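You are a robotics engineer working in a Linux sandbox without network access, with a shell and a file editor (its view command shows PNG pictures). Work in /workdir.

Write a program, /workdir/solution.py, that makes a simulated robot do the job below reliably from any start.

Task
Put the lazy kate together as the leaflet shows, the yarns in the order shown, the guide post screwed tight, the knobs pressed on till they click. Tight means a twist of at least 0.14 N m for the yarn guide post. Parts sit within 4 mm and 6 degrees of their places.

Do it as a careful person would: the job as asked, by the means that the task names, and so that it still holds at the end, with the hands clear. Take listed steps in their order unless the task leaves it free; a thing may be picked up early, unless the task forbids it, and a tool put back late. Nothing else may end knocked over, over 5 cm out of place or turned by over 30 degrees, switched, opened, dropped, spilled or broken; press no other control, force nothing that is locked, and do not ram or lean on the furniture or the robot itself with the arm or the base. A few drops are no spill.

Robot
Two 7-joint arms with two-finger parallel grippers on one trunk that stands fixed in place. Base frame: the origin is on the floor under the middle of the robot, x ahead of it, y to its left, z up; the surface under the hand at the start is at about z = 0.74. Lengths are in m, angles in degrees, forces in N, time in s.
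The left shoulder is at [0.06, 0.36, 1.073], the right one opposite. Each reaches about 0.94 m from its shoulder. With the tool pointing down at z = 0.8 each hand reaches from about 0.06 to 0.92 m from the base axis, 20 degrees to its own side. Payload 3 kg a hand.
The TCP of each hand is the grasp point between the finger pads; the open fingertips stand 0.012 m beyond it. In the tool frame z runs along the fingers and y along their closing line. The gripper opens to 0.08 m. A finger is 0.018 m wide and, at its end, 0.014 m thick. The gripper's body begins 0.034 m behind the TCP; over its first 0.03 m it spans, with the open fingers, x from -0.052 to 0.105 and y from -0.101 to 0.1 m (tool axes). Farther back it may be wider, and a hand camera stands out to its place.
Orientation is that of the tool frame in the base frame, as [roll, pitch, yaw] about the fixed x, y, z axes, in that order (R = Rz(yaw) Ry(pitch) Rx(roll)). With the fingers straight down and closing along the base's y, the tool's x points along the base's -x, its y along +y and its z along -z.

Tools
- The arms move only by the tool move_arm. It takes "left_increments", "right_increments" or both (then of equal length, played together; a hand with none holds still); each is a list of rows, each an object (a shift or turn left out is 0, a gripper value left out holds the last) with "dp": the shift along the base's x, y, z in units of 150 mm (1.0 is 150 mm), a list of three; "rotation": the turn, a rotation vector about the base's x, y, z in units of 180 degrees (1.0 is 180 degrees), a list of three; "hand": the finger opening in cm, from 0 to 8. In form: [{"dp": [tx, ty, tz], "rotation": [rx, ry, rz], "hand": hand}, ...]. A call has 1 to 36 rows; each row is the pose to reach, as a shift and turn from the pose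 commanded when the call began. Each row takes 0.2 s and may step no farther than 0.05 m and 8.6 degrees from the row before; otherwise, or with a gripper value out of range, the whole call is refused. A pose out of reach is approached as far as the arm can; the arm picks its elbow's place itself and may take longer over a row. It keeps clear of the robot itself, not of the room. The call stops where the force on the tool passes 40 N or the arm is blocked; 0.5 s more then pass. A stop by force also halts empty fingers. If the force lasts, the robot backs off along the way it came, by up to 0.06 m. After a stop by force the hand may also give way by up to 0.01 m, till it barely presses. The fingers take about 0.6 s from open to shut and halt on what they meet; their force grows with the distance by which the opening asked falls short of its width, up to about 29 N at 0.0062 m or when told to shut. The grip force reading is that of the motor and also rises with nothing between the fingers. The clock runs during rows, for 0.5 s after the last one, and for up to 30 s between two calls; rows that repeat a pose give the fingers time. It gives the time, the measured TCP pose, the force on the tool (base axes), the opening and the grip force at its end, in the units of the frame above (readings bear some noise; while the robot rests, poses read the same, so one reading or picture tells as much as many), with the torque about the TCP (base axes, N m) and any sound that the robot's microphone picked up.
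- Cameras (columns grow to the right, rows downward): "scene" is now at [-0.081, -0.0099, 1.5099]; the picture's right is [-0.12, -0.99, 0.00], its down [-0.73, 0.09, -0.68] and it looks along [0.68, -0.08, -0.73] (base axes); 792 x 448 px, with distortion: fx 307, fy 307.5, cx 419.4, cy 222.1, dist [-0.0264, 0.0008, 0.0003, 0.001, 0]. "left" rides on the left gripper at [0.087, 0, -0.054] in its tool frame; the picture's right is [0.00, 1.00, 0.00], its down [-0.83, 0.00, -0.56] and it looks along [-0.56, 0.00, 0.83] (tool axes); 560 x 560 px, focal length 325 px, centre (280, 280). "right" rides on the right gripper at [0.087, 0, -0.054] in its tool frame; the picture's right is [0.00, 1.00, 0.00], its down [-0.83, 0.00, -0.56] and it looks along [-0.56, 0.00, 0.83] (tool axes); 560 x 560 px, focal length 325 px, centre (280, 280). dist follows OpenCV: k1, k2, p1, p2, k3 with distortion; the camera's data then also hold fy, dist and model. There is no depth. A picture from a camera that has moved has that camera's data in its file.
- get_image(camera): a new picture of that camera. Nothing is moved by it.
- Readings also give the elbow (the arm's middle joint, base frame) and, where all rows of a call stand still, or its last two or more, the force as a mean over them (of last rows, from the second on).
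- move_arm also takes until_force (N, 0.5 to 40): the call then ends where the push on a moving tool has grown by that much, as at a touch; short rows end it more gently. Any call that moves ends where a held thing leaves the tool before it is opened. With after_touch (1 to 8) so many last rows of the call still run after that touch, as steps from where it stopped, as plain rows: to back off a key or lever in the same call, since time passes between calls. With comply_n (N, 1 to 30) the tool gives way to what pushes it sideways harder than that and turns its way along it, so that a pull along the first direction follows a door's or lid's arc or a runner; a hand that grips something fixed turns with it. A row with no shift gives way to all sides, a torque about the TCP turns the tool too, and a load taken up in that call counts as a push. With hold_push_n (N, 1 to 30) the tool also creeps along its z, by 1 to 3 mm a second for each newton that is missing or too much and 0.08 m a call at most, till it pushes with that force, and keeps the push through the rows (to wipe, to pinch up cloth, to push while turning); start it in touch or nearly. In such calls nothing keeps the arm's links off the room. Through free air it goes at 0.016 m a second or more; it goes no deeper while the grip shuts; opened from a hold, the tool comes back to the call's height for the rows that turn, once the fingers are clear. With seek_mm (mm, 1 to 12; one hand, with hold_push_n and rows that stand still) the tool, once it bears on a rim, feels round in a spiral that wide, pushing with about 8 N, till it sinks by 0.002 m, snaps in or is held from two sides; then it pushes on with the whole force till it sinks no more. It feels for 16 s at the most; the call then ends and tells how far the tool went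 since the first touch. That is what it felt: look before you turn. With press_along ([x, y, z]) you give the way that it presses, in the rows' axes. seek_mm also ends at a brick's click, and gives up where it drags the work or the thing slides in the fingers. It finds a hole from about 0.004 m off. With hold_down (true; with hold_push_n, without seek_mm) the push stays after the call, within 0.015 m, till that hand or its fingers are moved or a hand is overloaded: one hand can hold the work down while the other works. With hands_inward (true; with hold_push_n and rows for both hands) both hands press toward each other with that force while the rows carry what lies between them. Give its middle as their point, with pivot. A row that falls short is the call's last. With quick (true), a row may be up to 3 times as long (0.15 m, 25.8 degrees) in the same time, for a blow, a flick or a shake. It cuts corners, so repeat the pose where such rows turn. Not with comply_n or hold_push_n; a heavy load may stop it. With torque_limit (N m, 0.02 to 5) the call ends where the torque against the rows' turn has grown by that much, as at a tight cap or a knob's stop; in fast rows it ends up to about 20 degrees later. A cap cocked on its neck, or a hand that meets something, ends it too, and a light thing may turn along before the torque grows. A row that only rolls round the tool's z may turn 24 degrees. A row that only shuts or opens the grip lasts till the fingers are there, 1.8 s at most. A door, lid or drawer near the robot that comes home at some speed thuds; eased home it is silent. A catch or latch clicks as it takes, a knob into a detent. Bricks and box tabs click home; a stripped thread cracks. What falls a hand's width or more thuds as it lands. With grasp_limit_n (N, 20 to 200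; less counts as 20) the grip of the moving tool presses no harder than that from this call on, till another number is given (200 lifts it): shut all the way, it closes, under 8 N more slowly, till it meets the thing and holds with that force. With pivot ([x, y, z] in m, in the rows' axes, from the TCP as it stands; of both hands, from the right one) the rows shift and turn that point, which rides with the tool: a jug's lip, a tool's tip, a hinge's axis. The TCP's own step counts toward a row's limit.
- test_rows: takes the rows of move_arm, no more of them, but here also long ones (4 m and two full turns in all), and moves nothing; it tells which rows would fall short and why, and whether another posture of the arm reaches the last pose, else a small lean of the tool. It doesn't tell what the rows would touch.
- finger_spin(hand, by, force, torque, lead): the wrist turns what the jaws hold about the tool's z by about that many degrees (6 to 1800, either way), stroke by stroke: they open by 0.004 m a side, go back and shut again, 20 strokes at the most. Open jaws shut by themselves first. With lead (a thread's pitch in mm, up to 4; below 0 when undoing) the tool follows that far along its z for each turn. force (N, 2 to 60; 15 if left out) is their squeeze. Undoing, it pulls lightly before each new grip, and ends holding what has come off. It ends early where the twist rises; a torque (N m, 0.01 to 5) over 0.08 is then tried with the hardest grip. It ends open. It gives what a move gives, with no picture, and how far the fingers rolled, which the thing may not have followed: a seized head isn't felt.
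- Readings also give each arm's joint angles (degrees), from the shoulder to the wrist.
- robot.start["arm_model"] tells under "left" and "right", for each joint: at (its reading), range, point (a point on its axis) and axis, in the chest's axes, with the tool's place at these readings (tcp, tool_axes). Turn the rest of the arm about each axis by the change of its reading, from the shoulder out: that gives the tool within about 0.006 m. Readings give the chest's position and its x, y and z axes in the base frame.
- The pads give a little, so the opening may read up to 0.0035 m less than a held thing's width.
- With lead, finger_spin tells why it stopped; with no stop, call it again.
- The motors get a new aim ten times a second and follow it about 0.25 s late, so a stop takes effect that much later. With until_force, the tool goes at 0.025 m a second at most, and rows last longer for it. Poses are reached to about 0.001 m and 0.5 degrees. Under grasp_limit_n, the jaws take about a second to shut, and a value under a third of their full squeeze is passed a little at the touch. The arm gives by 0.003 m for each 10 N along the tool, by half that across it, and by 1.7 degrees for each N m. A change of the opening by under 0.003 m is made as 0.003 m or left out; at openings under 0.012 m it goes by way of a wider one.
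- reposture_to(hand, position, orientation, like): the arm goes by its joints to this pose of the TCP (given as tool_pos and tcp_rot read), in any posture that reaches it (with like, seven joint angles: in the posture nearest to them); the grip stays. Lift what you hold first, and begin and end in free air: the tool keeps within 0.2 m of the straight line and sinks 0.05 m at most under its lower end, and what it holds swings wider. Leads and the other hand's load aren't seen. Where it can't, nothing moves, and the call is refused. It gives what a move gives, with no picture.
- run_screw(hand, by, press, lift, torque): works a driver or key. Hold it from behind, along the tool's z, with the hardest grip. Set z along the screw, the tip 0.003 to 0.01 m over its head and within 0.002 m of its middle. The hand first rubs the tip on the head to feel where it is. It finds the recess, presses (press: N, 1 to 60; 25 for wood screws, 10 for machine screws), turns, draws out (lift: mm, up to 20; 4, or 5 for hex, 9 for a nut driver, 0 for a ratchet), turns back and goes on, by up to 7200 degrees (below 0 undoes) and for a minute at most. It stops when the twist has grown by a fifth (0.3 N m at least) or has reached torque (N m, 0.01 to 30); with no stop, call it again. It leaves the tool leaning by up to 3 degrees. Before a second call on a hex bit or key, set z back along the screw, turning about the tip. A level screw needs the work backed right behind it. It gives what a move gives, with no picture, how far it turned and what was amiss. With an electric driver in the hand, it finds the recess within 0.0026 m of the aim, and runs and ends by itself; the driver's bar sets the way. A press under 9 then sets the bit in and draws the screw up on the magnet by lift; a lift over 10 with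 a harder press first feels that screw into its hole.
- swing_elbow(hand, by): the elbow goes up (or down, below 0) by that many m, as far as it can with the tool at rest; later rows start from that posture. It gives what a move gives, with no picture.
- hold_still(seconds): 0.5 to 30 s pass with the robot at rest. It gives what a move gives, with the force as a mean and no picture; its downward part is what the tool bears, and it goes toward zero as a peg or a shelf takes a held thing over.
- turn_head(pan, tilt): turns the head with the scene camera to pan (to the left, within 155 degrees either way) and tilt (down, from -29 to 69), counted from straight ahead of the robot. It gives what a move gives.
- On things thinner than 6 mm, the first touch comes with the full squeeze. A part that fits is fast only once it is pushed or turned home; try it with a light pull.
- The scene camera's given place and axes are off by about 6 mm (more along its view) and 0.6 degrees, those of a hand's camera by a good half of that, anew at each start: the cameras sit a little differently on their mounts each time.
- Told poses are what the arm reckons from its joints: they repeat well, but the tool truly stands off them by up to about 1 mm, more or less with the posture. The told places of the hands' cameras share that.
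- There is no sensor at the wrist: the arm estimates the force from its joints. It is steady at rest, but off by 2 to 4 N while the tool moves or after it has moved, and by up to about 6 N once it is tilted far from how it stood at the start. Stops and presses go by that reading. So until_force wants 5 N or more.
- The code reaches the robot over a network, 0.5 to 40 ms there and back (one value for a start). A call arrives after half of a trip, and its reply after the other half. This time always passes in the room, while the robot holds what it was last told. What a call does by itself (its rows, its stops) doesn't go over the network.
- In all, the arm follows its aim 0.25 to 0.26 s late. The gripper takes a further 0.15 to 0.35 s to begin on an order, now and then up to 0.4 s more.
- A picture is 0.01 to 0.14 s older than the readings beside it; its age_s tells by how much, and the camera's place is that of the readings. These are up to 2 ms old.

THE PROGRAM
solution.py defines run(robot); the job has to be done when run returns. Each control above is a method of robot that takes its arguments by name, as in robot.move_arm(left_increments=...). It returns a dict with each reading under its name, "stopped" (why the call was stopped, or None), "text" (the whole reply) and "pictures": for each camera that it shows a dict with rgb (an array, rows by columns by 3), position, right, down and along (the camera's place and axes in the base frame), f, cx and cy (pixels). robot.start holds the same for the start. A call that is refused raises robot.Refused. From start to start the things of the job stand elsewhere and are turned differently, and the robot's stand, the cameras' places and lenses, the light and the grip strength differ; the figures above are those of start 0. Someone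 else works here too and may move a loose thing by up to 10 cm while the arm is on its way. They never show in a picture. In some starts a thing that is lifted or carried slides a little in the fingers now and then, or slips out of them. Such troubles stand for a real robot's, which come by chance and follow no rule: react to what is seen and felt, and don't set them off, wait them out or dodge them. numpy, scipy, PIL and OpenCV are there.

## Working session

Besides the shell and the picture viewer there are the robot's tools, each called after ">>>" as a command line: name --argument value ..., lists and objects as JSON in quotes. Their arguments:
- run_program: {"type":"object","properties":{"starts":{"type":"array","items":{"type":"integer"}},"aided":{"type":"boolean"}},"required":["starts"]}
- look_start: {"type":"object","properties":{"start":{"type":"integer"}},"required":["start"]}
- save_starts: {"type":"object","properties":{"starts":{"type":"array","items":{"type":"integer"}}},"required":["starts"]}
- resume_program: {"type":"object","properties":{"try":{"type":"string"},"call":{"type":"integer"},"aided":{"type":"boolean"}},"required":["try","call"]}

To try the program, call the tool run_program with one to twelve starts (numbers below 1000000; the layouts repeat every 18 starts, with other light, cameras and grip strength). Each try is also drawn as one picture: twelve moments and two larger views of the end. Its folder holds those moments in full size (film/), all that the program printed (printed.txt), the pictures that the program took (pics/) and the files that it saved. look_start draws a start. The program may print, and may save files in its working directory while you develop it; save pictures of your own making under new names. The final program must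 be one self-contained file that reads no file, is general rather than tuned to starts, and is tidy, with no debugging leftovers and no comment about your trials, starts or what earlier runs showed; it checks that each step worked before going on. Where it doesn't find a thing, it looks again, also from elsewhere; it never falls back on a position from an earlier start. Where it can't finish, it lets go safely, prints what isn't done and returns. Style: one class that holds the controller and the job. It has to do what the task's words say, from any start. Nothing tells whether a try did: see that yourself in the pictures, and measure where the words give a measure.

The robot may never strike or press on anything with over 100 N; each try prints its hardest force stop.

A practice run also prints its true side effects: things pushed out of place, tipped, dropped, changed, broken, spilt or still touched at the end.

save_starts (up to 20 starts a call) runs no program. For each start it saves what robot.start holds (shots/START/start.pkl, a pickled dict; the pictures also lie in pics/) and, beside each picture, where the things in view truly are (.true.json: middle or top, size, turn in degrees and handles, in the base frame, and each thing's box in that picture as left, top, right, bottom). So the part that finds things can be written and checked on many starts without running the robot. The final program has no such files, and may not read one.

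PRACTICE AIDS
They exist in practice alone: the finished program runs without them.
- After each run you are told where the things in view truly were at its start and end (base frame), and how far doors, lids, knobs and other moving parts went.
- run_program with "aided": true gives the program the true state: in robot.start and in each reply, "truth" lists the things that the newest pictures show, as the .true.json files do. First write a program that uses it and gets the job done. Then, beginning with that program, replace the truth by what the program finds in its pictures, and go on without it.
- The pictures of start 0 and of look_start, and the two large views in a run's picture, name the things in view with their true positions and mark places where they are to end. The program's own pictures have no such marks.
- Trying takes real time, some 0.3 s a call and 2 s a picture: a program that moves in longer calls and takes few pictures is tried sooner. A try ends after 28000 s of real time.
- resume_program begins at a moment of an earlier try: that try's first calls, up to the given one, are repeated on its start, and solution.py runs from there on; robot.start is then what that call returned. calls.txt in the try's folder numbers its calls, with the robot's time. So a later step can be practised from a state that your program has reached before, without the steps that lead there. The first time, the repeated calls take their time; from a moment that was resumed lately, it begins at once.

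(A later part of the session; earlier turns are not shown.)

```bash
cd /workdir && cat runs/012_start12/printed.txt | cut -c1-220 | head -300
```

```text
[4|1] base [0.677, -0.1241, 0.7749] -0.1 s0.77
[21|7] cal 6 [4.3, -0.3, -4.0, 1.3, 0.3, 0.8] [0.6741, -0.1194, 0.7776] rms 0.15
[25|8] board [0.695, -0.1195, 0.7481] -0.1
[28|9] leaflet [0.959, -0.21, 0.876] [[0.69, 0.07], [0.08, 0.12], [-0.06, -0.22]]
[31|10]   spot bobbin [0.5527, -0.3141, 0.7862] ax[0.01, 0.02, 1.0] s0.64/0.84 yNone err[-1.3, -0.1, -1.8] T0
[31|10]   spot bobbin [0.686, -0.4601, 0.788] ax[-0.0, 0.0, 1.0] s0.62/0.89 yNone err[-1.0, 0.9, 0.0] T0
[31|10]   spot guide post [0.6066, -0.4478, 0.7614] ax[-0.8, 0.59, -0.0] s0.70/0.78 yNone err[-0.4, 2.2, 0.4] T91
[40|11]   spot bobbin [0.7669, -0.497, 0.7874] ax[-0.01, 0.01, 1.0] s0.65/0.91 yNone err[-0.1, 0.0, -0.6] T0
[65|17] cal 6 [3.8, 4.1, -2.6, 2.5, 8.4, -0.3] [0.6737, -0.1196, 0.7775] rms 0.21
[67|18]   spot knob [0.575, 0.1188, 0.7586] ax[0.01, -0.16, 0.99] s0.88/0.73 yNone err[-1.0, 0.8, -0.4] T0
[67|18]   spot knob [0.7116, 0.1378, 0.7582] ax[-0.06, -0.12, 0.99] s0.86/0.92 yNone err[-0.4, 0.8, -0.8] T0
[67|18]   spot knob [0.8387, 0.1418, 0.7605] ax[0.02, -0.04, 1.0] s0.74/0.75 yNone err[-1.3, 0.8, 1.5] T0
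[67|18]   spot cork pad [0.5986, 0.2474, 0.7518] ax[0.01, 0.0, 1.0] s0.78/0.99 yNone err[-0.4, 1.4, -0.2] T0
[67|18]   spot cork pad [0.7492, 0.2813, 0.7442] ax[-0.02, -0.02, 1.0] s0.71/0.99 yNone err[3.2, 6.3, -7.8] T0
[67|18]   spot spindle [0.7855, 0.0959, 0.8156] ax[-0.04, -0.02, 1.0] s0.61/1.00 yNone err[0.5, 0.9, 1.6] T0
[72|19]   spot cork pad [0.8522, 0.2415, 0.7586] ax[0.32, 0.04, 0.95] s0.64/0.98 yNone err[-4.8, -1.5, 7.6] T17
[72|19]   spot spindle [0.7848, 0.2053, 0.8156] ax[-0.03, -0.0, 1.0] s0.58/1.00 yNone err[-0.2, 0.3, 1.6] T0
[72|19]   spot spindle [0.7811, 0.151, 0.8157] ax[-0.05, 0.01, 1.0] s0.64/1.00 yNone err[-3.9, 1.0, 1.7] T0
[88|21]   refit 2 guide post [0.6066, -0.4486, 0.7599] ax[-0.82, 0.57, 0.02] s0.62/0.89 yNone err[-0.5, 1.1, -0.9] T91 lead 0.31
[100|22]   lower: left [-0.0, -0.1, -0.8] F [2.2, -0.3, -1.1] att [-35.0, -17.0, -0.0] right
[103|23]   held s0.57 [-12.5, 0.1, 6.9] d [-1.4, 0.1, -0.7] slant 74.9 (was 72.0) roll 0.1 err[0.1, 0.4, -1.1] T91
[103|23] PICKED guide post right gap 0.0249
[114|24]   held s0.60 [-13.4, 0.1, 5.9] d [-0.9, -0.0, -1.0] slant 74.8 (was 74.9) roll 0.2 err[-0.3, 0.9, 0.2] T1
[117|24]    ! ['stopped in row 14 (right hand): the force on the tool changed by as much as was asked; the commanded pose now '] [0.6228, -0.1508, 0.82] F [2.9, -1.1, -0.9] gap 0.0249
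[117|24]   lower: left [0.7, -0.6, 1.5] F [2.9, -1.1, -0.9] att [136.0, 75.0, 1.0] right
[120|24] SET DOWN guide post [0.6236, -0.1518, 0.805] ax[0.0, 0.0, 1.0] s0.00/0.00 yNone err[0.6, 0.2, -26.0] T1
[127|26]   refit 2 guide post [0.6243, -0.1524, 0.8047] ax[-0.0, -0.0, 1.0] s0.56/0.64 yNone err[-0.7, 1.6, -0.3] T0 lead 0.42
[134|27]   lower: left [1.0, 0.0, -0.3] F [1.1, 1.9, 0.2] att [15.0, -0.0, 0.0] right
[137|28]   held s0.63 [1.0, 0.9, 16.4] d [1.0, 0.9, -0.1] slant -0.1 (was 0.0) roll -0.0 err[-1.1, 1.0, -0.2] T0
[137|28] PICKED guide post right gap 0.0255
[141|30]   held s0.54 [1.0, 1.1, 15.8] d [-0.0, 0.1, -0.7] slant 0.2 (was -0.1) roll -0.2 err[-1.0, 0.1, 0.2] T0
[141|30]   base [0.2, 0.0, 0.1] -0.20 s0.77 n292
[146|30]    ! ['stopped in row 11 (right hand): the force on the tool changed by as much as was asked; the commanded pose now '] [0.6272, -0.1193, 0.8251] F [0.1, 0.6, 2.5] gap 0.0255
[148|30]    ! ['stopped in row 4 (right hand): the force on the tool changed by as much as was asked; the commanded pose now l'] [0.6276, -0.1191, 0.8254] F [0.3, 0.7, 0.6] gap 0.0255
[148|30]   lower: left [0.2, -0.1, 4.5] F [0.3, 0.7, 0.6] att [61.0, 0.0, 0.0] right
[156|32]   base [0.0, 0.1, 0.3] -0.13 s0.65 n621
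[156|32]   exam ('guide post [0.6264, -0.1191, 0.8093] ax[0.0, 0.0, 1.0] s0.63/0.58 yNone err[-0.6, 0.9, -0.7] T0', [0.4, 0.2, 3.8])
[163|32]   lower: left [-0.4, 0.1, -0.6] F [-1.0, -0.2, 0.9] att [68.0, -0.0, -0.0] right
[226|32]    ! ['fingers rolled: 1080.0'] [0.6265, -0.1197, 0.822] F [0.1, 0.4, 1.0] gap 0.0405
[271|32]    ! ['fingers rolled: 364.0', 'stopped: the twist at the wrist rose to the torque asked for'] [0.6262, -0.1208, 0.8217] F [-1.5, -0.1, -0.1] gap 0.0395
[274|32]   tightened True
[279|34]   base [-0.1, -0.3, -0.3] -0.26 s0.70 n549
[279|34]   exam ('guide post [0.6259, -0.1195, 0.8052] ax[0.0, -0.0, 1.0] s0.63/0.62 yNone err[-1.1, 0.5, -0.8] T0', [-0.0, 0.0, 0.1])
The guide post is in its place.
[290|36]   refit 2 spindle [0.7841, 0.0956, 0.814] ax[-0.02, -0.01, 1.0] s0.54/1.00 yNone err[-0.9, 0.6, -0.0] T0 lead 0.18
[298|37]   lower: left [0.2, -0.1, -0.3] F [1.2, 2.5, 0.4] att [26.0, -25.0, 0.0] right
[302|37] PICKED spindle right gap 0.0101
[307|39]   held s0.69 [12.9, 0.7, 32.8] d [-1.5, 0.7, 0.7] slant -27.2 (was -24.0) roll -0.2 err[1.6, 2.0, -0.9] T1
[307|39]   base [-0.1, 0.8, -0.1] -0.17 s0.72 n512
[313|39]   lower: left [0.7, -0.2, 1.5] F [4.6, 0.6, 2.4] att [26.0, -27.0, -0.0] right
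[322|41]   base [0.2, -0.4, 0.3] -0.25 s0.68 n589
[322|41]   exam ('spindle [0.6957, -0.2144, 0.8183] ax[-0.0, -0.0, 1.0] s0.63/1.00 yNone err[-0.3, 0.6, -0.7] T0', [0.1, 0.1, -1.0])
The right spindle is in its place.
[341|43]   refit 2 spindle [0.7841, 0.1504, 0.814] ax[0.0, -0.0, 1.0] s0.59/1.00 yNone err[-0.9, 0.4, 0.0] T0 lead 0.59
[348|44]   lower: left [-0.2, -0.0, 0.0] F [0.1, -2.0, 1.6] att [8.0, -18.0, 0.0] left
[352|44] PICKED spindle left gap 0.0099
[357|46]   held s0.62 [8.2, -0.3, 35.3] d [-2.8, -0.3, 1.3] slant -18.7 (was -18.0) roll 0.2 err[1.4, -0.8, -1.4] T0
[357|46]   base [-0.5, 0.0, -0.4] -0.38 s0.69 n522
[363|46]   lower: left [0.3, -0.3, 0.2] F [-0.6, -2.3, 0.7] att [-38.0, -19.0, -0.0] left
[378|48]   base [0.4, -0.1, 0.0] -0.26 s0.62 n637
[378|48]   exam ('spindle [0.6962, -0.1195, 0.8181] ax[0.0, 0.0, 1.0] s0.58/1.00 yNone err[-0.8, 0.5, -0.9] T0', [0.2, 0.1, -0.9])
The middle spindle is in its place.
[392|50]   refit 2 spindle [0.7841, 0.2054, 0.814] ax[0.0, -0.0, 1.0] s0.62/1.00 yNone err[-0.9, 0.4, 0.0] T0 lead 0.62
[399|51]   lower: left [-0.1, 0.3, 0.4] F [-0.2, -1.7, 2.4] att [-95.0, 0.0, -0.0] left
[402|51] PICKED spindle left gap 0.0099
[407|53]   held s0.64 [-1.0, -1.0, 37.2] d [-1.0, -1.0, 0.7] slant 0.1 (was -0.0) roll -0.2 err[-1.4, 0.1, -1.0] T1
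[407|53]   base [-0.7, -0.0, 0.1] -0.29 s0.71 n428
[413|53]   lower: left [0.3, -0.8, 0.9] F [-1.0, -1.7, 1.7] att [-96.0, 0.0, -1.0] left
[422|55]   base [-0.1, -0.0, -0.3] -0.39 s0.60 n635
[422|55]   exam ('spindle [0.6959, -0.0247, 0.8186] ax[0.0, -0.0, 1.0] s0.61/1.00 yNone err[-1.1, 0.3, -0.4] T0', [0.1, 0.0, -0.3])
The left spindle is in its place.
[428|57]   refit 2 cork pad [0.5981, 0.2464, 0.7525] ax[0.0, -0.0, 1.0] s0.78/0.97 yNone err[-0.9, 0.4, 0.5] T0 lead 0.78
[450|58]   lower: left [0.5, -0.3, 0.3] F [-0.2, 2.9, -1.1] att [45.0, -10.0, -0.0] right
[454|58] PICKED cork pad right gap 0.0401
[464|60]   held s0.55 [1.8, 1.1, 10.5] d [0.3, 1.1, 0.1] slant -7.9 (was -10.0) roll -0.2 err[-0.4, 0.8, -0.1] T0
[464|60]   base [0.9, 0.5, 1.1] -0.19 s0.63 n666
[464|60]   tip [-0.2, -0.4, -0.4] s0.62
[473|60]   lower: left [-0.2, 0.4, 0.2] F [-0.8, 0.8, 1.5] att [44.0, -8.0, -0.0] right
[481|62]   base [0.4, -0.5, 0.2] -0.28 s0.59 n583
[481|62]   exam ('cork pad [0.6957, -0.2144, 0.7828] ax[-0.01, 0.0, 1.0] s0.49/0.94 yNone err[-0.3, 0.6, 0.8] T0', [-0.2, 0.2, -0.1])
The right cork pad is in its place.
[493|64]   refit 2 cork pad [0.7451, 0.2754, 0.7521] ax[0.0, 0.0, 1.0] s0.66/0.94 yNone err[-0.9, 0.4, 0.1] T0 lead 0.66
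[504|65]   lower: left [0.5, 0.1, -0.0] F [-0.5, -2.3, 2.2] att [-90.0, -10.0, 0.0] left
[508|65] PICKED cork pad left gap 0.0409
[517|67]   held s0.54 [2.4, -0.2, 10.1] d [0.9, -0.2, -0.2] slant -8.1 (was -10.0) roll 0.6 err[-0.5, 1.0, -0.7] T1
[517|67]   base [-0.9, 0.3, -1.0] -0.33 s0.53 n576
[517|67]   tip [0.3, -0.1, -0.2] s0.57
[526|67]   lower: left [0.3, -0.2, 0.4] F [-0.8, -1.2, 2.1] att [-45.0, -8.0, 1.0] left
[541|69]   base [0.5, 0.1, 0.4] -0.26 s0.51 n722
[541|69]   exam ('cork pad [0.6956, -0.1188, 0.782] ax[0.01, 0.01, 1.0] s0.53/0.93 yNone err[-0.4, 1.2, 0.0] T0', [-0.4, 0.4, -0.4])
The middle cork pad is in its place.
[551|71]   refit 2 cork pad [0.8559, 0.2434, 0.7504] ax[0.29, 0.0, 0.96] s0.46/0.89 yNone err[-1.1, 0.4, -0.6] T17 lead 0.27
[562|72]   lower: left [-0.1, 0.2, 0.4] F [-0.5, -1.5, 2.0] att [-14.0, -7.0, -4.0] left
[565|72] PICKED cork pad left gap 0.0407
[571|74]   held s0.34 [7.1, -0.3, 5.7] d [3.8, -0.3, -3.7] slant -24.9 (was -24.0) roll -1.2 err[-6.6, 1.0, 2.3] T0
[571|74]   base [-1.3, -0.2, -0.3] -0.40 s0.45 n437
[571|74]   tip [0.3, 0.2, -0.5] s0.58
[577|74]    ! ['stopped in row 12 (left hand): the force on the tool changed by as much as was asked; the commanded pose now l'] [0.7002, -0.025, 0.8862] F [-0.3, -0.7, -1.1] gap 0.0407
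[583|74]   lower: left [-0.0, -0.2, -0.1] F [-2.6, -2.1, 1.4] att [-15.0, -24.0, -1.0] left
[592|76]   base [0.4, -0.1, 0.2] -0.36 s0.39 n619
[592|76]   exam ('cork pad [0.6958, -0.024, 0.7825] ax[0.01, -0.0, 1.0] s0.56/0.94 yNone err[-1.2, 1.0, 0.5] T0', [0.1, 0.6, -0.1])
The left cork pad is in its place.
[603|78]   refit 2 bobbin [0.5531, -0.3132, 0.7875] ax[0.0, -0.0, 1.0] s0.58/0.80 yNone err[-0.9, 0.8, -0.5] T0 lead 0.58
[603|78]   yarn 0
[609|80]   refit 2 bobbin [0.6861, -0.4602, 0.7876] ax[-0.0, -0.0, 1.0] s0.60/0.84 yNone err[-0.9, 0.8, -0.4] T0 lead 0.60
[609|80]   yarn 2
[615|81]   lower: left [0.4, -0.2, 0.4] F [0.6, 1.2, -0.1] att [-0.0, -0.0, 0.0] right
[619|81] PICKED bobbin right gap 0.0547
[627|83]   held s0.52 [0.7, 0.5, 32.1] d [0.7, 0.5, -0.9] slant 0.3 (was 0.0) roll 0.6 err[-1.3, 1.4, 0.5] T0
[627|83]   base [1.1, 0.2, 0.0] -0.21 s0.44 n577
[627|83]   tip [-0.3, 0.2, -0.1] s0.59
[641|83]   lower: left [-0.9, 0.1, 1.0] F [0.3, 2.1, 3.4] att [0.0, 0.0, 1.0] right
[648|85]   base [-0.3, 0.2, 0.6] -0.23 s0.42 n642
[648|85]   exam ('bobbin [0.6952, -0.2146, 0.8269] ax[-0.0, -0.0, 1.0] s0.60/0.80 y2 err[-0.8, 0.4, -0.1] T0', [-0.4, -0.2, -0.4])
The right bobbin is in its place.
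[654|87]   refit 2 bobbin [0.766, -0.4964, 0.7879] ax[0.0, 0.0, 1.0] s0.59/0.84 yNone err[-1.0, 0.6, -0.1] T0 lead 0.59
[654|87]   yarn 1
[661|88]   lower: left [0.3, 0.0, -0.2] F [0.7, 0.4, 0.3] att [0.0, -0.0, 0.0] right
[665|88] PICKED bobbin right gap 0.0543
[674|90]   held s0.42 [0.4, 0.8, 31.9] d [0.4, 0.8, -1.1] slant 0.2 (was 0.0) roll 0.3 err[-1.5, 0.9, 0.3] T1
[674|90]   base [-0.0, 0.1, -0.7] -0.22 s0.36 n606
[674|90]   tip [-0.3, -0.2, 0.2] s0.58
[688|90]   lower: left [0.2, -0.8, 1.1] F [0.0, 1.5, 0.4] att [30.0, 0.0, 0.0] right
[696|92]   base [-0.1, -0.4, 0.1] -0.27 s0.29 n703
Setback: the base has been moved
[706|94]   base [-0.1, -0.3, 0.2] -0.28 s0.40 n706
[706|94]   exam ('bobbin [0.6964, -0.1204, 0.8268] ax[0.0, 0.0, 1.0] s0.58/0.73 y1 err[-0.6, 0.6, -0.2] T0', [0.6, -0.8, -0.1])
The middle bobbin is in its place.
[713|96]   refit 2 bobbin [0.553, -0.3131, 0.7878] ax[0.0, -0.0, 1.0] s0.59/0.81 yNone err[-1.0, 0.9, -0.2] T0 lead 0.59
[713|96]   yarn 0
[720|97]   lower: left [-0.6, -0.4, -0.1] F [0.2, 0.7, 1.0] att [-0.0, -0.0, -0.0] right
[724|97] PICKED bobbin right gap 0.0555
[733|99]   held s0.52 [-0.5, 1.1, 32.3] d [-0.5, 1.1, -0.7] slant 0.4 (was 0.0) roll 0.1 err[-1.6, 1.0, 0.5] T0
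[733|99]   base [-0.2, 0.1, 0.1] -0.24 s0.34 n482
[733|99]   tip [-0.0, 0.3, -0.5] s0.59
[747|99]   lower: left [-0.1, 0.2, 0.5] F [0.6, 0.5, 0.5] att [30.0, -0.0, 0.0] right
[754|101]   base [0.0, 0.7, -0.2] -0.19 s0.25 n460
Setback: the base has been moved
[765|103]   base [-0.0, -0.1, -0.2] -0.27 s0.36 n476
[765|103]   exam ('bobbin [0.6969, -0.0241, 0.8266] ax[-0.0, -0.0, 1.0] s0.59/0.79 y0 err[-1.1, 0.9, -0.4] T0', [0.8, 0.6, -0.5])
The left bobbin is in its place.
[777|105]   refit 2 knob [0.7113, 0.1375, 0.7591] ax[0.01, 0.01, 1.0] s0.81/0.67 yNone err[-0.7, 0.5, 0.1] T0 lead 0.35
[794|106]   lower: left [0.6, 0.5, 0.5] F [0.2, 0.1, 0.9] att [30.0, -18.0, 0.0] right
[798|106] PICKED knob right gap 0.0239
[806|108]   held s0.59 [0.8, 0.9, 4.7] d [0.1, 0.9, -0.4] slant -16.4 (was -18.0) roll 0.7 err[-1.0, 0.6, -0.6] T0
[806|108]   base [0.0, 0.4, -0.0] -0.15 s0.21 n588
Setback: the base has been moved
[814|110]   held s0.67 [0.7, 0.9, 5.5] d [-0.1, -0.0, 0.8] slant -6.7 (was -16.4) roll 0.3 err[-1.3, 1.4, -0.5] T2
[814|110]   base [0.9, 0.1, -0.7] -0.12 s0.23 n432
Setback: the base has been moved
[822|112]   held s0.63 [-0.5, 1.0, 5.8] d [-1.2, 0.1, 0.3] slant -6.1 (was -6.7) roll 0.2 err[-0.1, 1.0, -1.0] T11
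[822|112]   base [0.0, 0.7, 0.6] -0.11 s0.28 n542
Setback: the base has been moved
[829|114]   held s0.63 [-0.6, 1.1, 6.2] d [-0.1, 0.1, 0.4] slant -5.8 (was -6.1) roll 0.2 err[-0.1, 0.9, -1.2] T12
[829|114]   base [-0.2, 0.7, 0.5] -0.09 s0.30 n542
Setback: the base has been moved
[839|116]   held s0.60 [-0.9, 0.7, 6.4] d [-0.3, -0.4, 0.2] slant -5.4 (was -5.8) roll 0.3 err[0.7, 0.6, -1.2] T12
[839|116]   base [0.0, 0.4, 0.4] -0.14 s0.30 n545
[839|116]   tip [-0.3, -0.2, -0.4] s0.62
[843|116]    ! ['stopped in row 7 (right hand): the force on the tool changed by as much as was asked; the commanded pose now l'] [0.6935, -0.2152, 0.9] F [0.9, 1.1, 0.6] gap 0.0239
[846|116]    ! ['stopped in row 4 (right hand): the force on the tool changed by as much as was asked; the commanded pose now l'] [0.6937, -0.2154, 0.8997] F [-1.1, 1.6, 0.0] gap 0.0239
[846|116]   lower: left [0.2, -0.2, 11.5] F [-1.1, 1.6, 0.0] att [-1.0, -5.0, 0.0] right
Setback: the right knob didn't go in
[867|118]   held s0.67 [0.0, 0.9, 4.8] d [0.9, 0.2, -1.6] slant -4.8 (was -5.4) roll 0.6 err[-0.7, 1.1, -0.7] T2
[867|118]   base [0.2, 0.0, -0.7] -0.21 s0.27 n591
Setback: the base has been moved
[875|120]   held s0.69 [0.4, 0.7, 4.7] d [0.4, -0.2, -0.1] slant -5.1 (was -4.8) roll 0.9 err[-1.1, 1.4, -0.8] T3
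[875|120]   base [0.1, -0.1, -0.1] -0.23 s0.32 n548
[875|120]   tip [-0.2, 0.0, -0.1] s0.59
[880|120]   lower: left [0.6, 0.0, 2.2] F [0.6, 1.1, 3.3] att [-0.0, -5.0, 1.0] right
[884|120]    ! ['heard: snap'] [0.6964, -0.2151, 0.887] F [-1.3, 1.4, 15.1] gap 0.0239
[885|120]   pressed True [0.696, -0.2153, 0.887] [-0.9, 1.4, 7.0]
[893|122]   base [0.3, -0.2, -0.1] -0.26 s0.38 n683
[893|122]   exam ('knob [0.6957, -0.2144, 0.8824] ax[0.0, 0.0, 1.0] s0.81/0.69 yNone err[-0.3, 0.6, -0.6] T0', [0.1, 0.1, -0.7])
The right knob is in its place.
[900|124]   refit 2 knob [0.5753, 0.1188, 0.7582] ax[0.04, 0.01, 1.0] s0.75/0.66 yNone err[-0.7, 0.8, -0.8] T0 lead 0.30
[908|125]   lower: left [-0.1, 0.7, 0.5] F [0.9, -0.1, 0.2] att [15.0, -0.0, 0.0] right
[911|125] PICKED knob right gap 0.0238
[918|127]   held s0.64 [0.6, 1.0, 2.8] d [0.6, 1.0, -0.6] slant 0.5 (was 0.0) roll 0.2 err[-0.5, 0.8, -0.2] T0
[918|127]   base [-0.3, 0.2, -0.4] -0.20 s0.25 n646
Setback: the base has been moved
[926|129]   held s0.64 [0.7, 1.2, 2.6] d [0.1, 0.1, -0.2] slant -0.1 (was 0.5) roll -0.0 err[-1.3, 1.3, -0.3] T0
[926|129]   base [-0.2, 0.2, -0.4] -0.22 s0.27 n647
Setback: the base has been moved
[933|131]   held s0.67 [0.9, 1.1, 2.7] d [0.2, -0.1, 0.1] slant -0.1 (was -0.1) roll -0.0 err[-1.1, 0.6, -0.6] T0
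[933|131]   base [-0.3, 0.2, -0.6] -0.22 s0.28 n645
Setback: the base has been moved
[941|133]   held s0.60 [0.8, 1.3, 2.7] d [-0.1, 0.2, 0.0] slant -0.2 (was -0.1) roll 0.0 err[-1.2, 0.9, -0.4] T0
[941|133]   base [-0.4, 0.2, -0.3] -0.23 s0.29 n646
Setback: the base has been moved
[948|135]   held s0.54 [0.8, 1.4, 2.7] d [-0.0, 0.1, 0.0] slant 0.2 (was -0.2) roll -0.3 err[-1.1, 1.4, -0.1] T1
[948|135]   base [-0.4, 0.2, -0.6] -0.22 s0.27 n640
Setback: the base has been moved
[956|137]   held s0.71 [1.0, 1.1, 2.6] d [0.2, -0.3, -0.1] slant -0.1 (was 0.2) roll -0.3 err[-1.6, 0.6, 0.1] T0
[956|137]   base [-0.4, -0.0, -0.4] -0.25 s0.28 n643
Setback: the base has been moved
[964|139]   held s0.57 [0.9, 1.2, 2.8] d [-0.1, 0.1, 0.2] slant 0.4 (was -0.1) roll -0.5 err[-1.8, 0.8, 0.0] T0
[964|139]   base [-0.4, 0.1, -0.7] -0.22 s0.27 n643
Setback: the base has been moved
[971|141]   held s0.50 [1.1, 0.9, 2.3] d [0.2, -0.3, -0.5] slant 0.8 (was 0.4) roll -0.4 err[-1.9, 0.8, -0.0] T1
[971|141]   base [-0.1, -0.0, -0.4] -0.23 s0.26 n644
Setback: the base has been moved
Giving up: too many setbacks
Not done: middle knob, left knob
clock 979.5 pics 141 real 1673
```

```bash
cd /workdir && ls runs/012_start12 | head -20; wc -l src/*.py dev/*.py; cat dev/build.sh
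```

```text
calls.txt
film
film.png
pics
printed.txt
solution.py
v001.pk
v002.pk
v003.pk
v004.pk
v005.pk
v006.pk
v007.pk
v008.pk
v009.pk
v010.pk
v011.pk
v012.pk
v013.pk
v014.pk
   108 src/a_head.py
   223 src/b_geom.py
   142 src/c_view.py
   227 src/d_find.py
   394 src/e_plan.py
   554 src/f_job.py
    48 dev/base.py
    49 dev/c1.py
    60 dev/cal.py
    13 dev/crop.py
    76 dev/debug.py
    25 dev/e1.py
    22 dev/e2.py
    21 dev/e3.py
     6 dev/e4.py
    36 dev/e5.py
    16 dev/lay.py
    58 dev/lib.py
    18 dev/mo.py
    11 dev/mont.py
    15 dev/ortho.py
    14 dev/t_cal.py
    12 dev/t_cal2.py
    12 dev/t_fit.py
    23 dev/t_flat.py
    31 dev/t_plan.py
    38 dev/t_prof.py
    19 dev/t_scan.py
  2271 total
#!/bin/sh
cd /workdir; if [ "$1" = final ]; then cat src/*.py > solution.py; else cat src/*.py dev/debug.py $1 > solution.py; fi; python3 -c "import ast;ast.parse(open('solution.py').read())"; wc -l solution.py
```

```bash
cd /workdir && cat src/a_head.py src/b_geom.py
```

```text
"""Assemble a lazy kate: guide post, spindles, cork pads, yarn bobbins and end knobs.

Each hand camera is calibrated on the brass bushes of the base. All loose parts are solids of
revolution, and are measured by fitting their outlines to the edges in the pictures, on the table
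as well as in the fingers. Lengths are in m and angles in degrees unless a name says otherwise.
"""
from itertools import combinations, islice, product
from types import SimpleNamespace as Record

import cv2
import numpy as np
from scipy.ndimage import maximum_filter
from scipy.optimize import least_squares
from scipy.spatial.transform import Rotation

MM = 0.001
UP = np.array([0.0, 0.0, 1.0])
TABLE_Z = 0.74

# ---------------------------------------------------------------------------- the kit
# Base, board and leaflet have their origins in the middle of their faces. x leads away from the
# stud, away from the robot and up the page; y leads to the left.
BASE_HALF = np.array([70.0, 150.0]) * MM
BASE_HEIGHT = 29.5 * MM
BUSHES = np.array([[22.0, 95.0, 0.0], [22.0, 0.0, 0.0], [22.0, -95.0, 0.0]]) * MM
BUSH_RADIUS = 9 * MM
BUSH_DEPTH = 22 * MM
STUD = np.array([-48.0, 0.0, 0.0]) * MM
BOARD_HALF = np.array([155.0, 400.0]) * MM
BOARD_HEIGHT = 8 * MM
RACK_HALF = np.array([18.0, 80.0]) * MM
RACK_SLOTS = np.array([[90.0, 215.0, 26.0], [90.0, 270.0, 26.0], [90.0, 325.0, 26.0]]) * MM
LEAFLET_HALF = np.array([150.0, 210.0]) * MM
LEAFLET_SLOPE = 60.0
LEAFLET_YARNS = np.array([[-66.0, -29.0, 0.0], [-71.0, -52.5, 0.0], [-76.0, -76.0, 0.0]]) * MM
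EYELET = Record(height=65.5 * MM, radius=7.8 * MM, wire=1.3 * MM)


def solid(name, profile, length, width, grip, **facts):
    """A kind of part, from the (radius, height) corners of its outline, listed from its foot.

    length is from foot to top, width is what the fingers span, and grip is the height at which
    they take it from the top and from the side; all are given in mm. rests are the ways its axis
    may point at rest. tone is its colour (see tone_at) on the (radius, height) rings in skin.
    crease is the least bend of its outline that shows as an edge, and slant is how far from its
    axis the fingers may point while it is put in its place.
    """
    corners = np.array(profile, float) * MM
    run = np.roll(corners, -1, axis=0) - corners
    normals = np.c_[run[:, 1], -run[:, 0]] / np.linalg.norm(run, axis=1)[:, None]
    cell = 0.25 * MM
    size = np.ceil(corners.max(axis=0) / cell).astype(int) + 1
    section = np.zeros((size[1], size[0]), np.uint8)
    cv2.fillPoly(section, [np.round(corners / cell).astype(np.int32)], 1)
    return Record(name=name, corners=corners, normals=normals, section=section, cell=cell,
                  radius=corners[:, 0].max(), height=corners[:, 1].max(), length=length * MM,
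                  width=width * MM, grip=np.array(grip) * MM, **facts)


def leaning(lean, step, span=360):
    """Directions that lean so far from the vertical, in steps round the compass."""
    a, b = np.radians(lean), np.radians(np.arange(0, span, step))
    return list(np.c_[np.sin(a) * np.cos(b), np.sin(a) * np.sin(b), np.full(len(b), np.cos(a))])


POST = solid("guide post",
             [(3, 0), (13.8, 0), (13.8, 7.8), (9.2, 13.8), (9.2, 19.6), (13, 25.6), (13, 49.8),
              (8.4, 55), (0, 55), (0, 12), (3, 12)],
             length=55, width=26, grip=(44, 37), count=1, reversible=False, slant=12, crease=60,
             rests=[UP] + leaning(90, 12), tone=(0.21, 0.36),
             skin=[(14.3, 4), (9.7, 17), (13.5, 30), (13.5, 45), (7, 55.5)])
SPINDLE = solid("spindle",
                [(0, 0), (4, 0), (5, 1), (5, 115), (3.4, 116), (2.7, 116), (2.7, 122.5),
                 (3.6, 124.6), (2.2, 127), (0, 127)],
                length=127, width=10, grip=(100, 85), count=3, reversible=False, slant=80,
                crease=60, rests=[UP] + leaning(90, 4, 180), tone=None, skin=[])
PAD = solid("cork pad", [(5.6, 0), (21, 0), (21, 6.5), (5.6, 6.5)],
            length=9, width=42, grip=(13, 9), count=3, reversible=True, slant=32, crease=60,
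            rests=[UP] + leaning(18, 90), tone=(0.28, 0.41), skin=[(14, -0.5), (14, 7)])
BOBBIN = solid("bobbin",
               [(5.5, 0), (28, 0), (28, 7.3), (23.6, 7.3), (23.6, 69.5), (28, 69.5), (28, 76.8),
                (5.5, 76.8)],
               length=80, width=56, grip=(73, 75), count=3, reversible=True, slant=32, crease=60,
               rests=[UP] + leaning(13, 90) + leaning(90, 12, 180), tone=(0.20, 0.34),
               skin=[(17, -0.5), (28.5, 3.6), (28.5, 73), (17, 77.3)])
KNOB = solid("knob",
             [(4, 0), (8.4, 0), (12.1, 2.8), (12.1, 13.8), (10.6, 18), (8.3, 20.5), (3.2, 22.3),
              (0, 22.3), (0, 13), (4, 13)],
             length=22.3, width=24.5, grip=(13.5, 10.5), count=3, reversible=False, slant=32,
             crease=30, rests=[UP, -UP] + leaning(90, 45), tone=(0.25, 0.84),
             skin=[(7, -0.5), (12.6, 8), (7, 21.7)])


def seat(shape, name, index, place, foot, mouth, entry):
    """A part's place on the base.

    foot is the height in mm of its foot there, mouth that at which its foot meets the stud, bush
    or spindle, and entry is how far past the mouth it is sure to be on its way home.
    """
    return Record(shape=shape, name=name, index=index, entry=entry * MM, travel=(mouth - foot) * MM,
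                  middle=place + UP * (foot * MM + shape.length / 2), mouth=place + UP * mouth * MM)


SEATS = [seat(POST, "guide post", None, STUD, 0, 14, 6)] + [
    seat(shape, f"{side} {shape.name}", index, BUSHES[index], *heights)
    for shape, heights in ((SPINDLE, (-22, 0, 8)), (PAD, (0, 105, 18)), (BOBBIN, (9, 105, 30)),
                           (KNOB, (94, 105, 3)))
    for index, side in ((2, "right"), (1, "middle"), (0, "left"))]


# ---------------------------------------------------------------------------- geometry
def unit(v):
    return v / np.maximum(np.linalg.norm(v, axis=-1, keepdims=True), 1e-12)


def turn(axis, degrees):
    """The rotation about the x, y or z axis."""
    i = "xyz".index(axis)
    j, k = (i + 1) % 3, (i + 2) % 3
    axes = np.eye(3)
    axes[j, j] = axes[k, k] = np.cos(np.radians(degrees))
    axes[k, j], axes[j, k] = np.sin(np.radians(degrees)), -np.sin(np.radians(degrees))
    return axes


def turn_between(a, b):
    """The rotation vector in degrees that takes the axes of pose a to those of pose b."""
    return Rotation.from_matrix(b.R @ a.R.T).as_rotvec(degrees=True)


def angle_between(a, b):
    return np.degrees(np.arccos(np.clip(unit(a) @ unit(b), -1.0, 1.0)))


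def turn_onto(a, b):
    """The shortest rotation that takes direction a to direction b."""
    about = np.cross(a, b)
    if np.linalg.norm(about) < 1e-9:
        about = np.cross(a, [0.6, 0.8, 0.0] if abs(a[2]) > 0.5 else UP)
    return Rotation.from_rotvec(unit(about) * angle_between(a, b), degrees=True).as_matrix()


def heading(v):
    return np.degrees(np.arctan2(v[1], v[0]))


def pose(position, axes=None):
    return Record(p=np.array(position, float), R=np.eye(3) if axes is None else np.array(axes))


def to_world(frame, points):
    return frame.p + np.asarray(points) @ frame.R.T


def to_local(frame, points):
    return (np.asarray(points) - frame.p) @ frame.R


def compose(frame, inner):
    return pose(to_world(frame, inner.p), frame.R @ inner.R)


def relative(frame, outer):
    return pose(to_local(frame, outer.p), frame.R.T @ outer.R)


def shifted(frame, by):
    return pose(frame.p + by, frame.R)


def placed(shape, frame, yarn=None, **facts):
    """A part of some kind at a pose; the pose is that of its middle, with z along its axis."""
    return Record(shape=shape, p=frame.p, R=frame.R, yarn=yarn, **facts)


def circle(radius, height, count):
    """Points of a level circle about the z axis, and its tangents there."""
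    a = np.arange(count) * 2 * np.pi / count
    return (np.c_[radius * np.cos(a), radius * np.sin(a), np.full(count, height)],
            np.c_[-np.sin(a), np.cos(a), np.zeros(count)])


def segment(a, b, spacing):
    """Points along a straight edge, and its tangents there."""
    a, b = np.asarray(a, float), np.asarray(b, float)
    count = max(1, round(np.linalg.norm(b - a) / spacing))
    return a + np.outer((np.arange(count) + 0.5) / count, b - a), np.tile(unit(b - a), (count, 1))


def rectangle(half, spacing):
    corners = np.array([[1, 1, 0], [-1, 1, 0], [-1, -1, 0], [1, -1, 0]]) * np.r_[half, 0.0]
    return joined([segment(corners[i - 1], corners[i], spacing) for i in range(4)])


def joined(edges):
    return np.vstack([e[0] for e in edges]), np.vstack([e[1] for e in edges])


def moved(edges, by):
    return edges[0] + by, edges[1]


def base_edges(spacing):
    rings = [moved(circle(BUSH_RADIUS, 0.0, round(0.2 / spacing)), bush) for bush in BUSHES]
    return joined(rings + [moved(rectangle(BASE_HALF, spacing), -0.7 * MM * UP)])


def board_edges(spacing):
    return joined([rectangle(BOARD_HALF, spacing),
                   moved(rectangle(RACK_HALF, spacing / 2), RACK_SLOTS[1])])


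def leaflet_edges(spacing):
    rules = [((-0.14, y, 0), (0.122, y, 0)) for y in (-0.1, 0.0, 0.1)]
    rules += [((x, -0.2, 0), (x, 0.2, 0)) for x in (-0.009, 0.122)]
    return joined([rectangle(LEAFLET_HALF, spacing)] + [segment(*r, 2 * spacing) for r in rules])


def inside(shape, points):
    """Which points, given from the middle of a solid, lie within it."""
    r = np.round(np.hypot(points[..., 0], points[..., 1]) / shape.cell).astype(int)
    h = np.round((points[..., 2] + shape.height / 2) / shape.cell).astype(int)
    rows, columns = shape.section.shape
    return (h >= 0) & (h < rows) & (r < columns) & (shape.section[h % rows, r % columns] > 0)


def unhidden(shape, points, eye):
    """Which points on a solid are not hidden from the eye by the solid itself."""
    steps = np.arange(1.5 * MM, max(shape.height, 2 * shape.radius), 1.5 * MM)
    rays = points[:, None] + unit(eye - points)[:, None] * steps[:, None]
    return ~inside(shape, rays).any(axis=1)


def outline(shape, eye, spacing=2 * MM):
    """The silhouette and the sharp rims of a solid as seen from the eye, all from its middle."""
    corners = shape.corners - [0.0, shape.height / 2]
    distance, bearing = np.hypot(eye[0], eye[1]), np.arctan2(eye[1], eye[0])
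    points, tangents, outward = [], [], []
    for i, (r, h) in enumerate(corners):
        before, after = shape.normals[i - 1], shape.normals[i]
        if r > 0:
            ring, along = circle(r, h, max(12, round(2 * np.pi * r / spacing)))
            radial = ring * [1, 1, 0] / r
            sight = np.c_[((eye - ring) * radial).sum(axis=1), np.full(len(ring), eye[2] - h)]
            faces = np.c_[sight @ before > 0, sight @ after > 0]
            convex = before[0] * after[1] - before[1] * after[0] > 0
            sharp = before @ after < np.cos(np.radians(shape.crease))
            keep = (faces.all(axis=1) & sharp) | (faces.any(axis=1) & ~faces.all(axis=1) & convex)
            mean = unit(before + after)
            points.append(ring[keep])
            tangents.append(along[keep])
            outward.append((radial * mean[0] + UP * mean[1])[keep])
        r2, h2 = corners[(i + 1) % len(corners)]
        if after[0] > 0.05 and r + r2 > 0:
            cosine = (r - after[1] * (eye[2] - h) / after[0]) / max(distance, 1e-9)
            for side in (-1, 1) if abs(cosine) < 1 else ():
                a = bearing + side * np.arccos(cosine)
                radial = np.array([np.cos(a), np.sin(a), 0.0])
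                line, along = segment(radial * r + UP * h, radial * r2 + UP * h2, spacing)
                points.append(line)
                tangents.append(along)
                outward.append(np.tile(radial * after[0] + UP * after[1], (len(line), 1)))
    points, tangents, outward = np.vstack(points), np.vstack(tangents), np.vstack(outward)
    keep = unhidden(shape, points + outward * 0.5 * MM, eye)
    return points[keep], tangents[keep]


def facing(shape, rings, eye):
    """Points on these (radius, height) rings of a solid, given in mm, that the eye sees well."""
    points = np.vstack([circle(r * MM, h * MM - shape.height / 2, 10)[0] for r, h in rings])
    sight = unit(eye - points)
    return points[unhidden(shape, points, eye) & inside(shape, points - 1.5 * MM * sight)]


def eyelet_outline(eye):
    """The silhouette of the post's eyelet, which lies in the post's plane y = 0."""
    ring, along = (e @ turn("x", 90) for e in circle(EYELET.radius, 0.0, 32))
    ring = ring + UP * (EYELET.height - POST.length / 2)
    across = EYELET.wire * unit(np.cross(along, eye - ring))
    return joined([(ring + across, along), (ring - across, along)])


def surface(part):
    """Points spread over the outside of a part."""
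    shape = part.shape
    heights = np.linspace(0.0, shape.height, int(shape.height / (6 * MM)) + 2)
    rows = shape.section[np.minimum(np.round(heights / shape.cell).astype(int), len(shape.section) - 1)]
    radii = (rows * np.arange(rows.shape[1])).max(axis=1) * shape.cell
    rings = [(r, (h / shape.height - 0.5) * shape.length) for r, h in zip(radii, heights)]
    if shape is POST:
        rings += [(r * MM, EYELET.height - shape.length / 2 + h * MM) for r, h in ((9, 0), (4, 9))]
    return to_world(part, np.vstack([circle(r, h, 6 + int(r / MM))[0] for r, h in rings]))


def drop_of(shape, axis):
    """How far a solid reaches below its middle when its axis points this way."""
    r, h = (shape.corners - [0.0, shape.height / 2]).T
    return np.max(r * np.hypot(axis[0], axis[1]) - h * axis[2] * shape.length / shape.height)


def rest_height(shape, axis):
    """The height of a solid's middle over its support; an upright spindle stands in a hole."""
    return drop_of(shape, axis) - (BUSH_DEPTH if shape is SPINDLE and axis[2] > 0.9 else 0.0)


def floor_under(slabs, points):
    """The height of the table, or of the highest of these (frame, half size) tops, under points."""
    floor = np.full(np.shape(points)[:-1], TABLE_Z)
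    for frame, half in slabs:
        over = (np.abs(to_local(frame, points)[..., :2]) < half).all(axis=-1)
        floor = np.where(over, np.maximum(floor, frame.p[2]), floor)
    return floor


def hand_boxes(gap):
    """The hand as boxes (low corner, high corner) in the tool frame; the fingers come first."""
    g = gap / 2 / MM
    boxes = [[(-9, g, -9), (9, g + 15, 12)], [(-9, -g - 15, -9), (9, -g, 12)],
             [(-12, g + 7, -36), (12, g + 28, -6)], [(-12, -g - 28, -36), (12, -g - 7, -6)],
             [(-23, -102, -60), (23, 102, -34.5)],      # palm
             [(-32, -104, -110), (32, 104, -60)],       # body
             [(-53, -21, -81), (-23, 21, -42)],         # block on the body's back
             [(70, -18, -82), (108, 18, -47)],          # camera
             [(20, -10, -100), (80, 10, -62)],          # its bracket
             [(-75, -75, -150), (75, 75, -112)],        # flange and cable
             [(-60, -60, -290), (60, 60, -150)]]        # wrist
    return np.array(boxes) * MM


def box_corners(boxes):
    return np.where(list(product((False, True), repeat=3)), boxes[:, 1:], boxes[:, :1])
```

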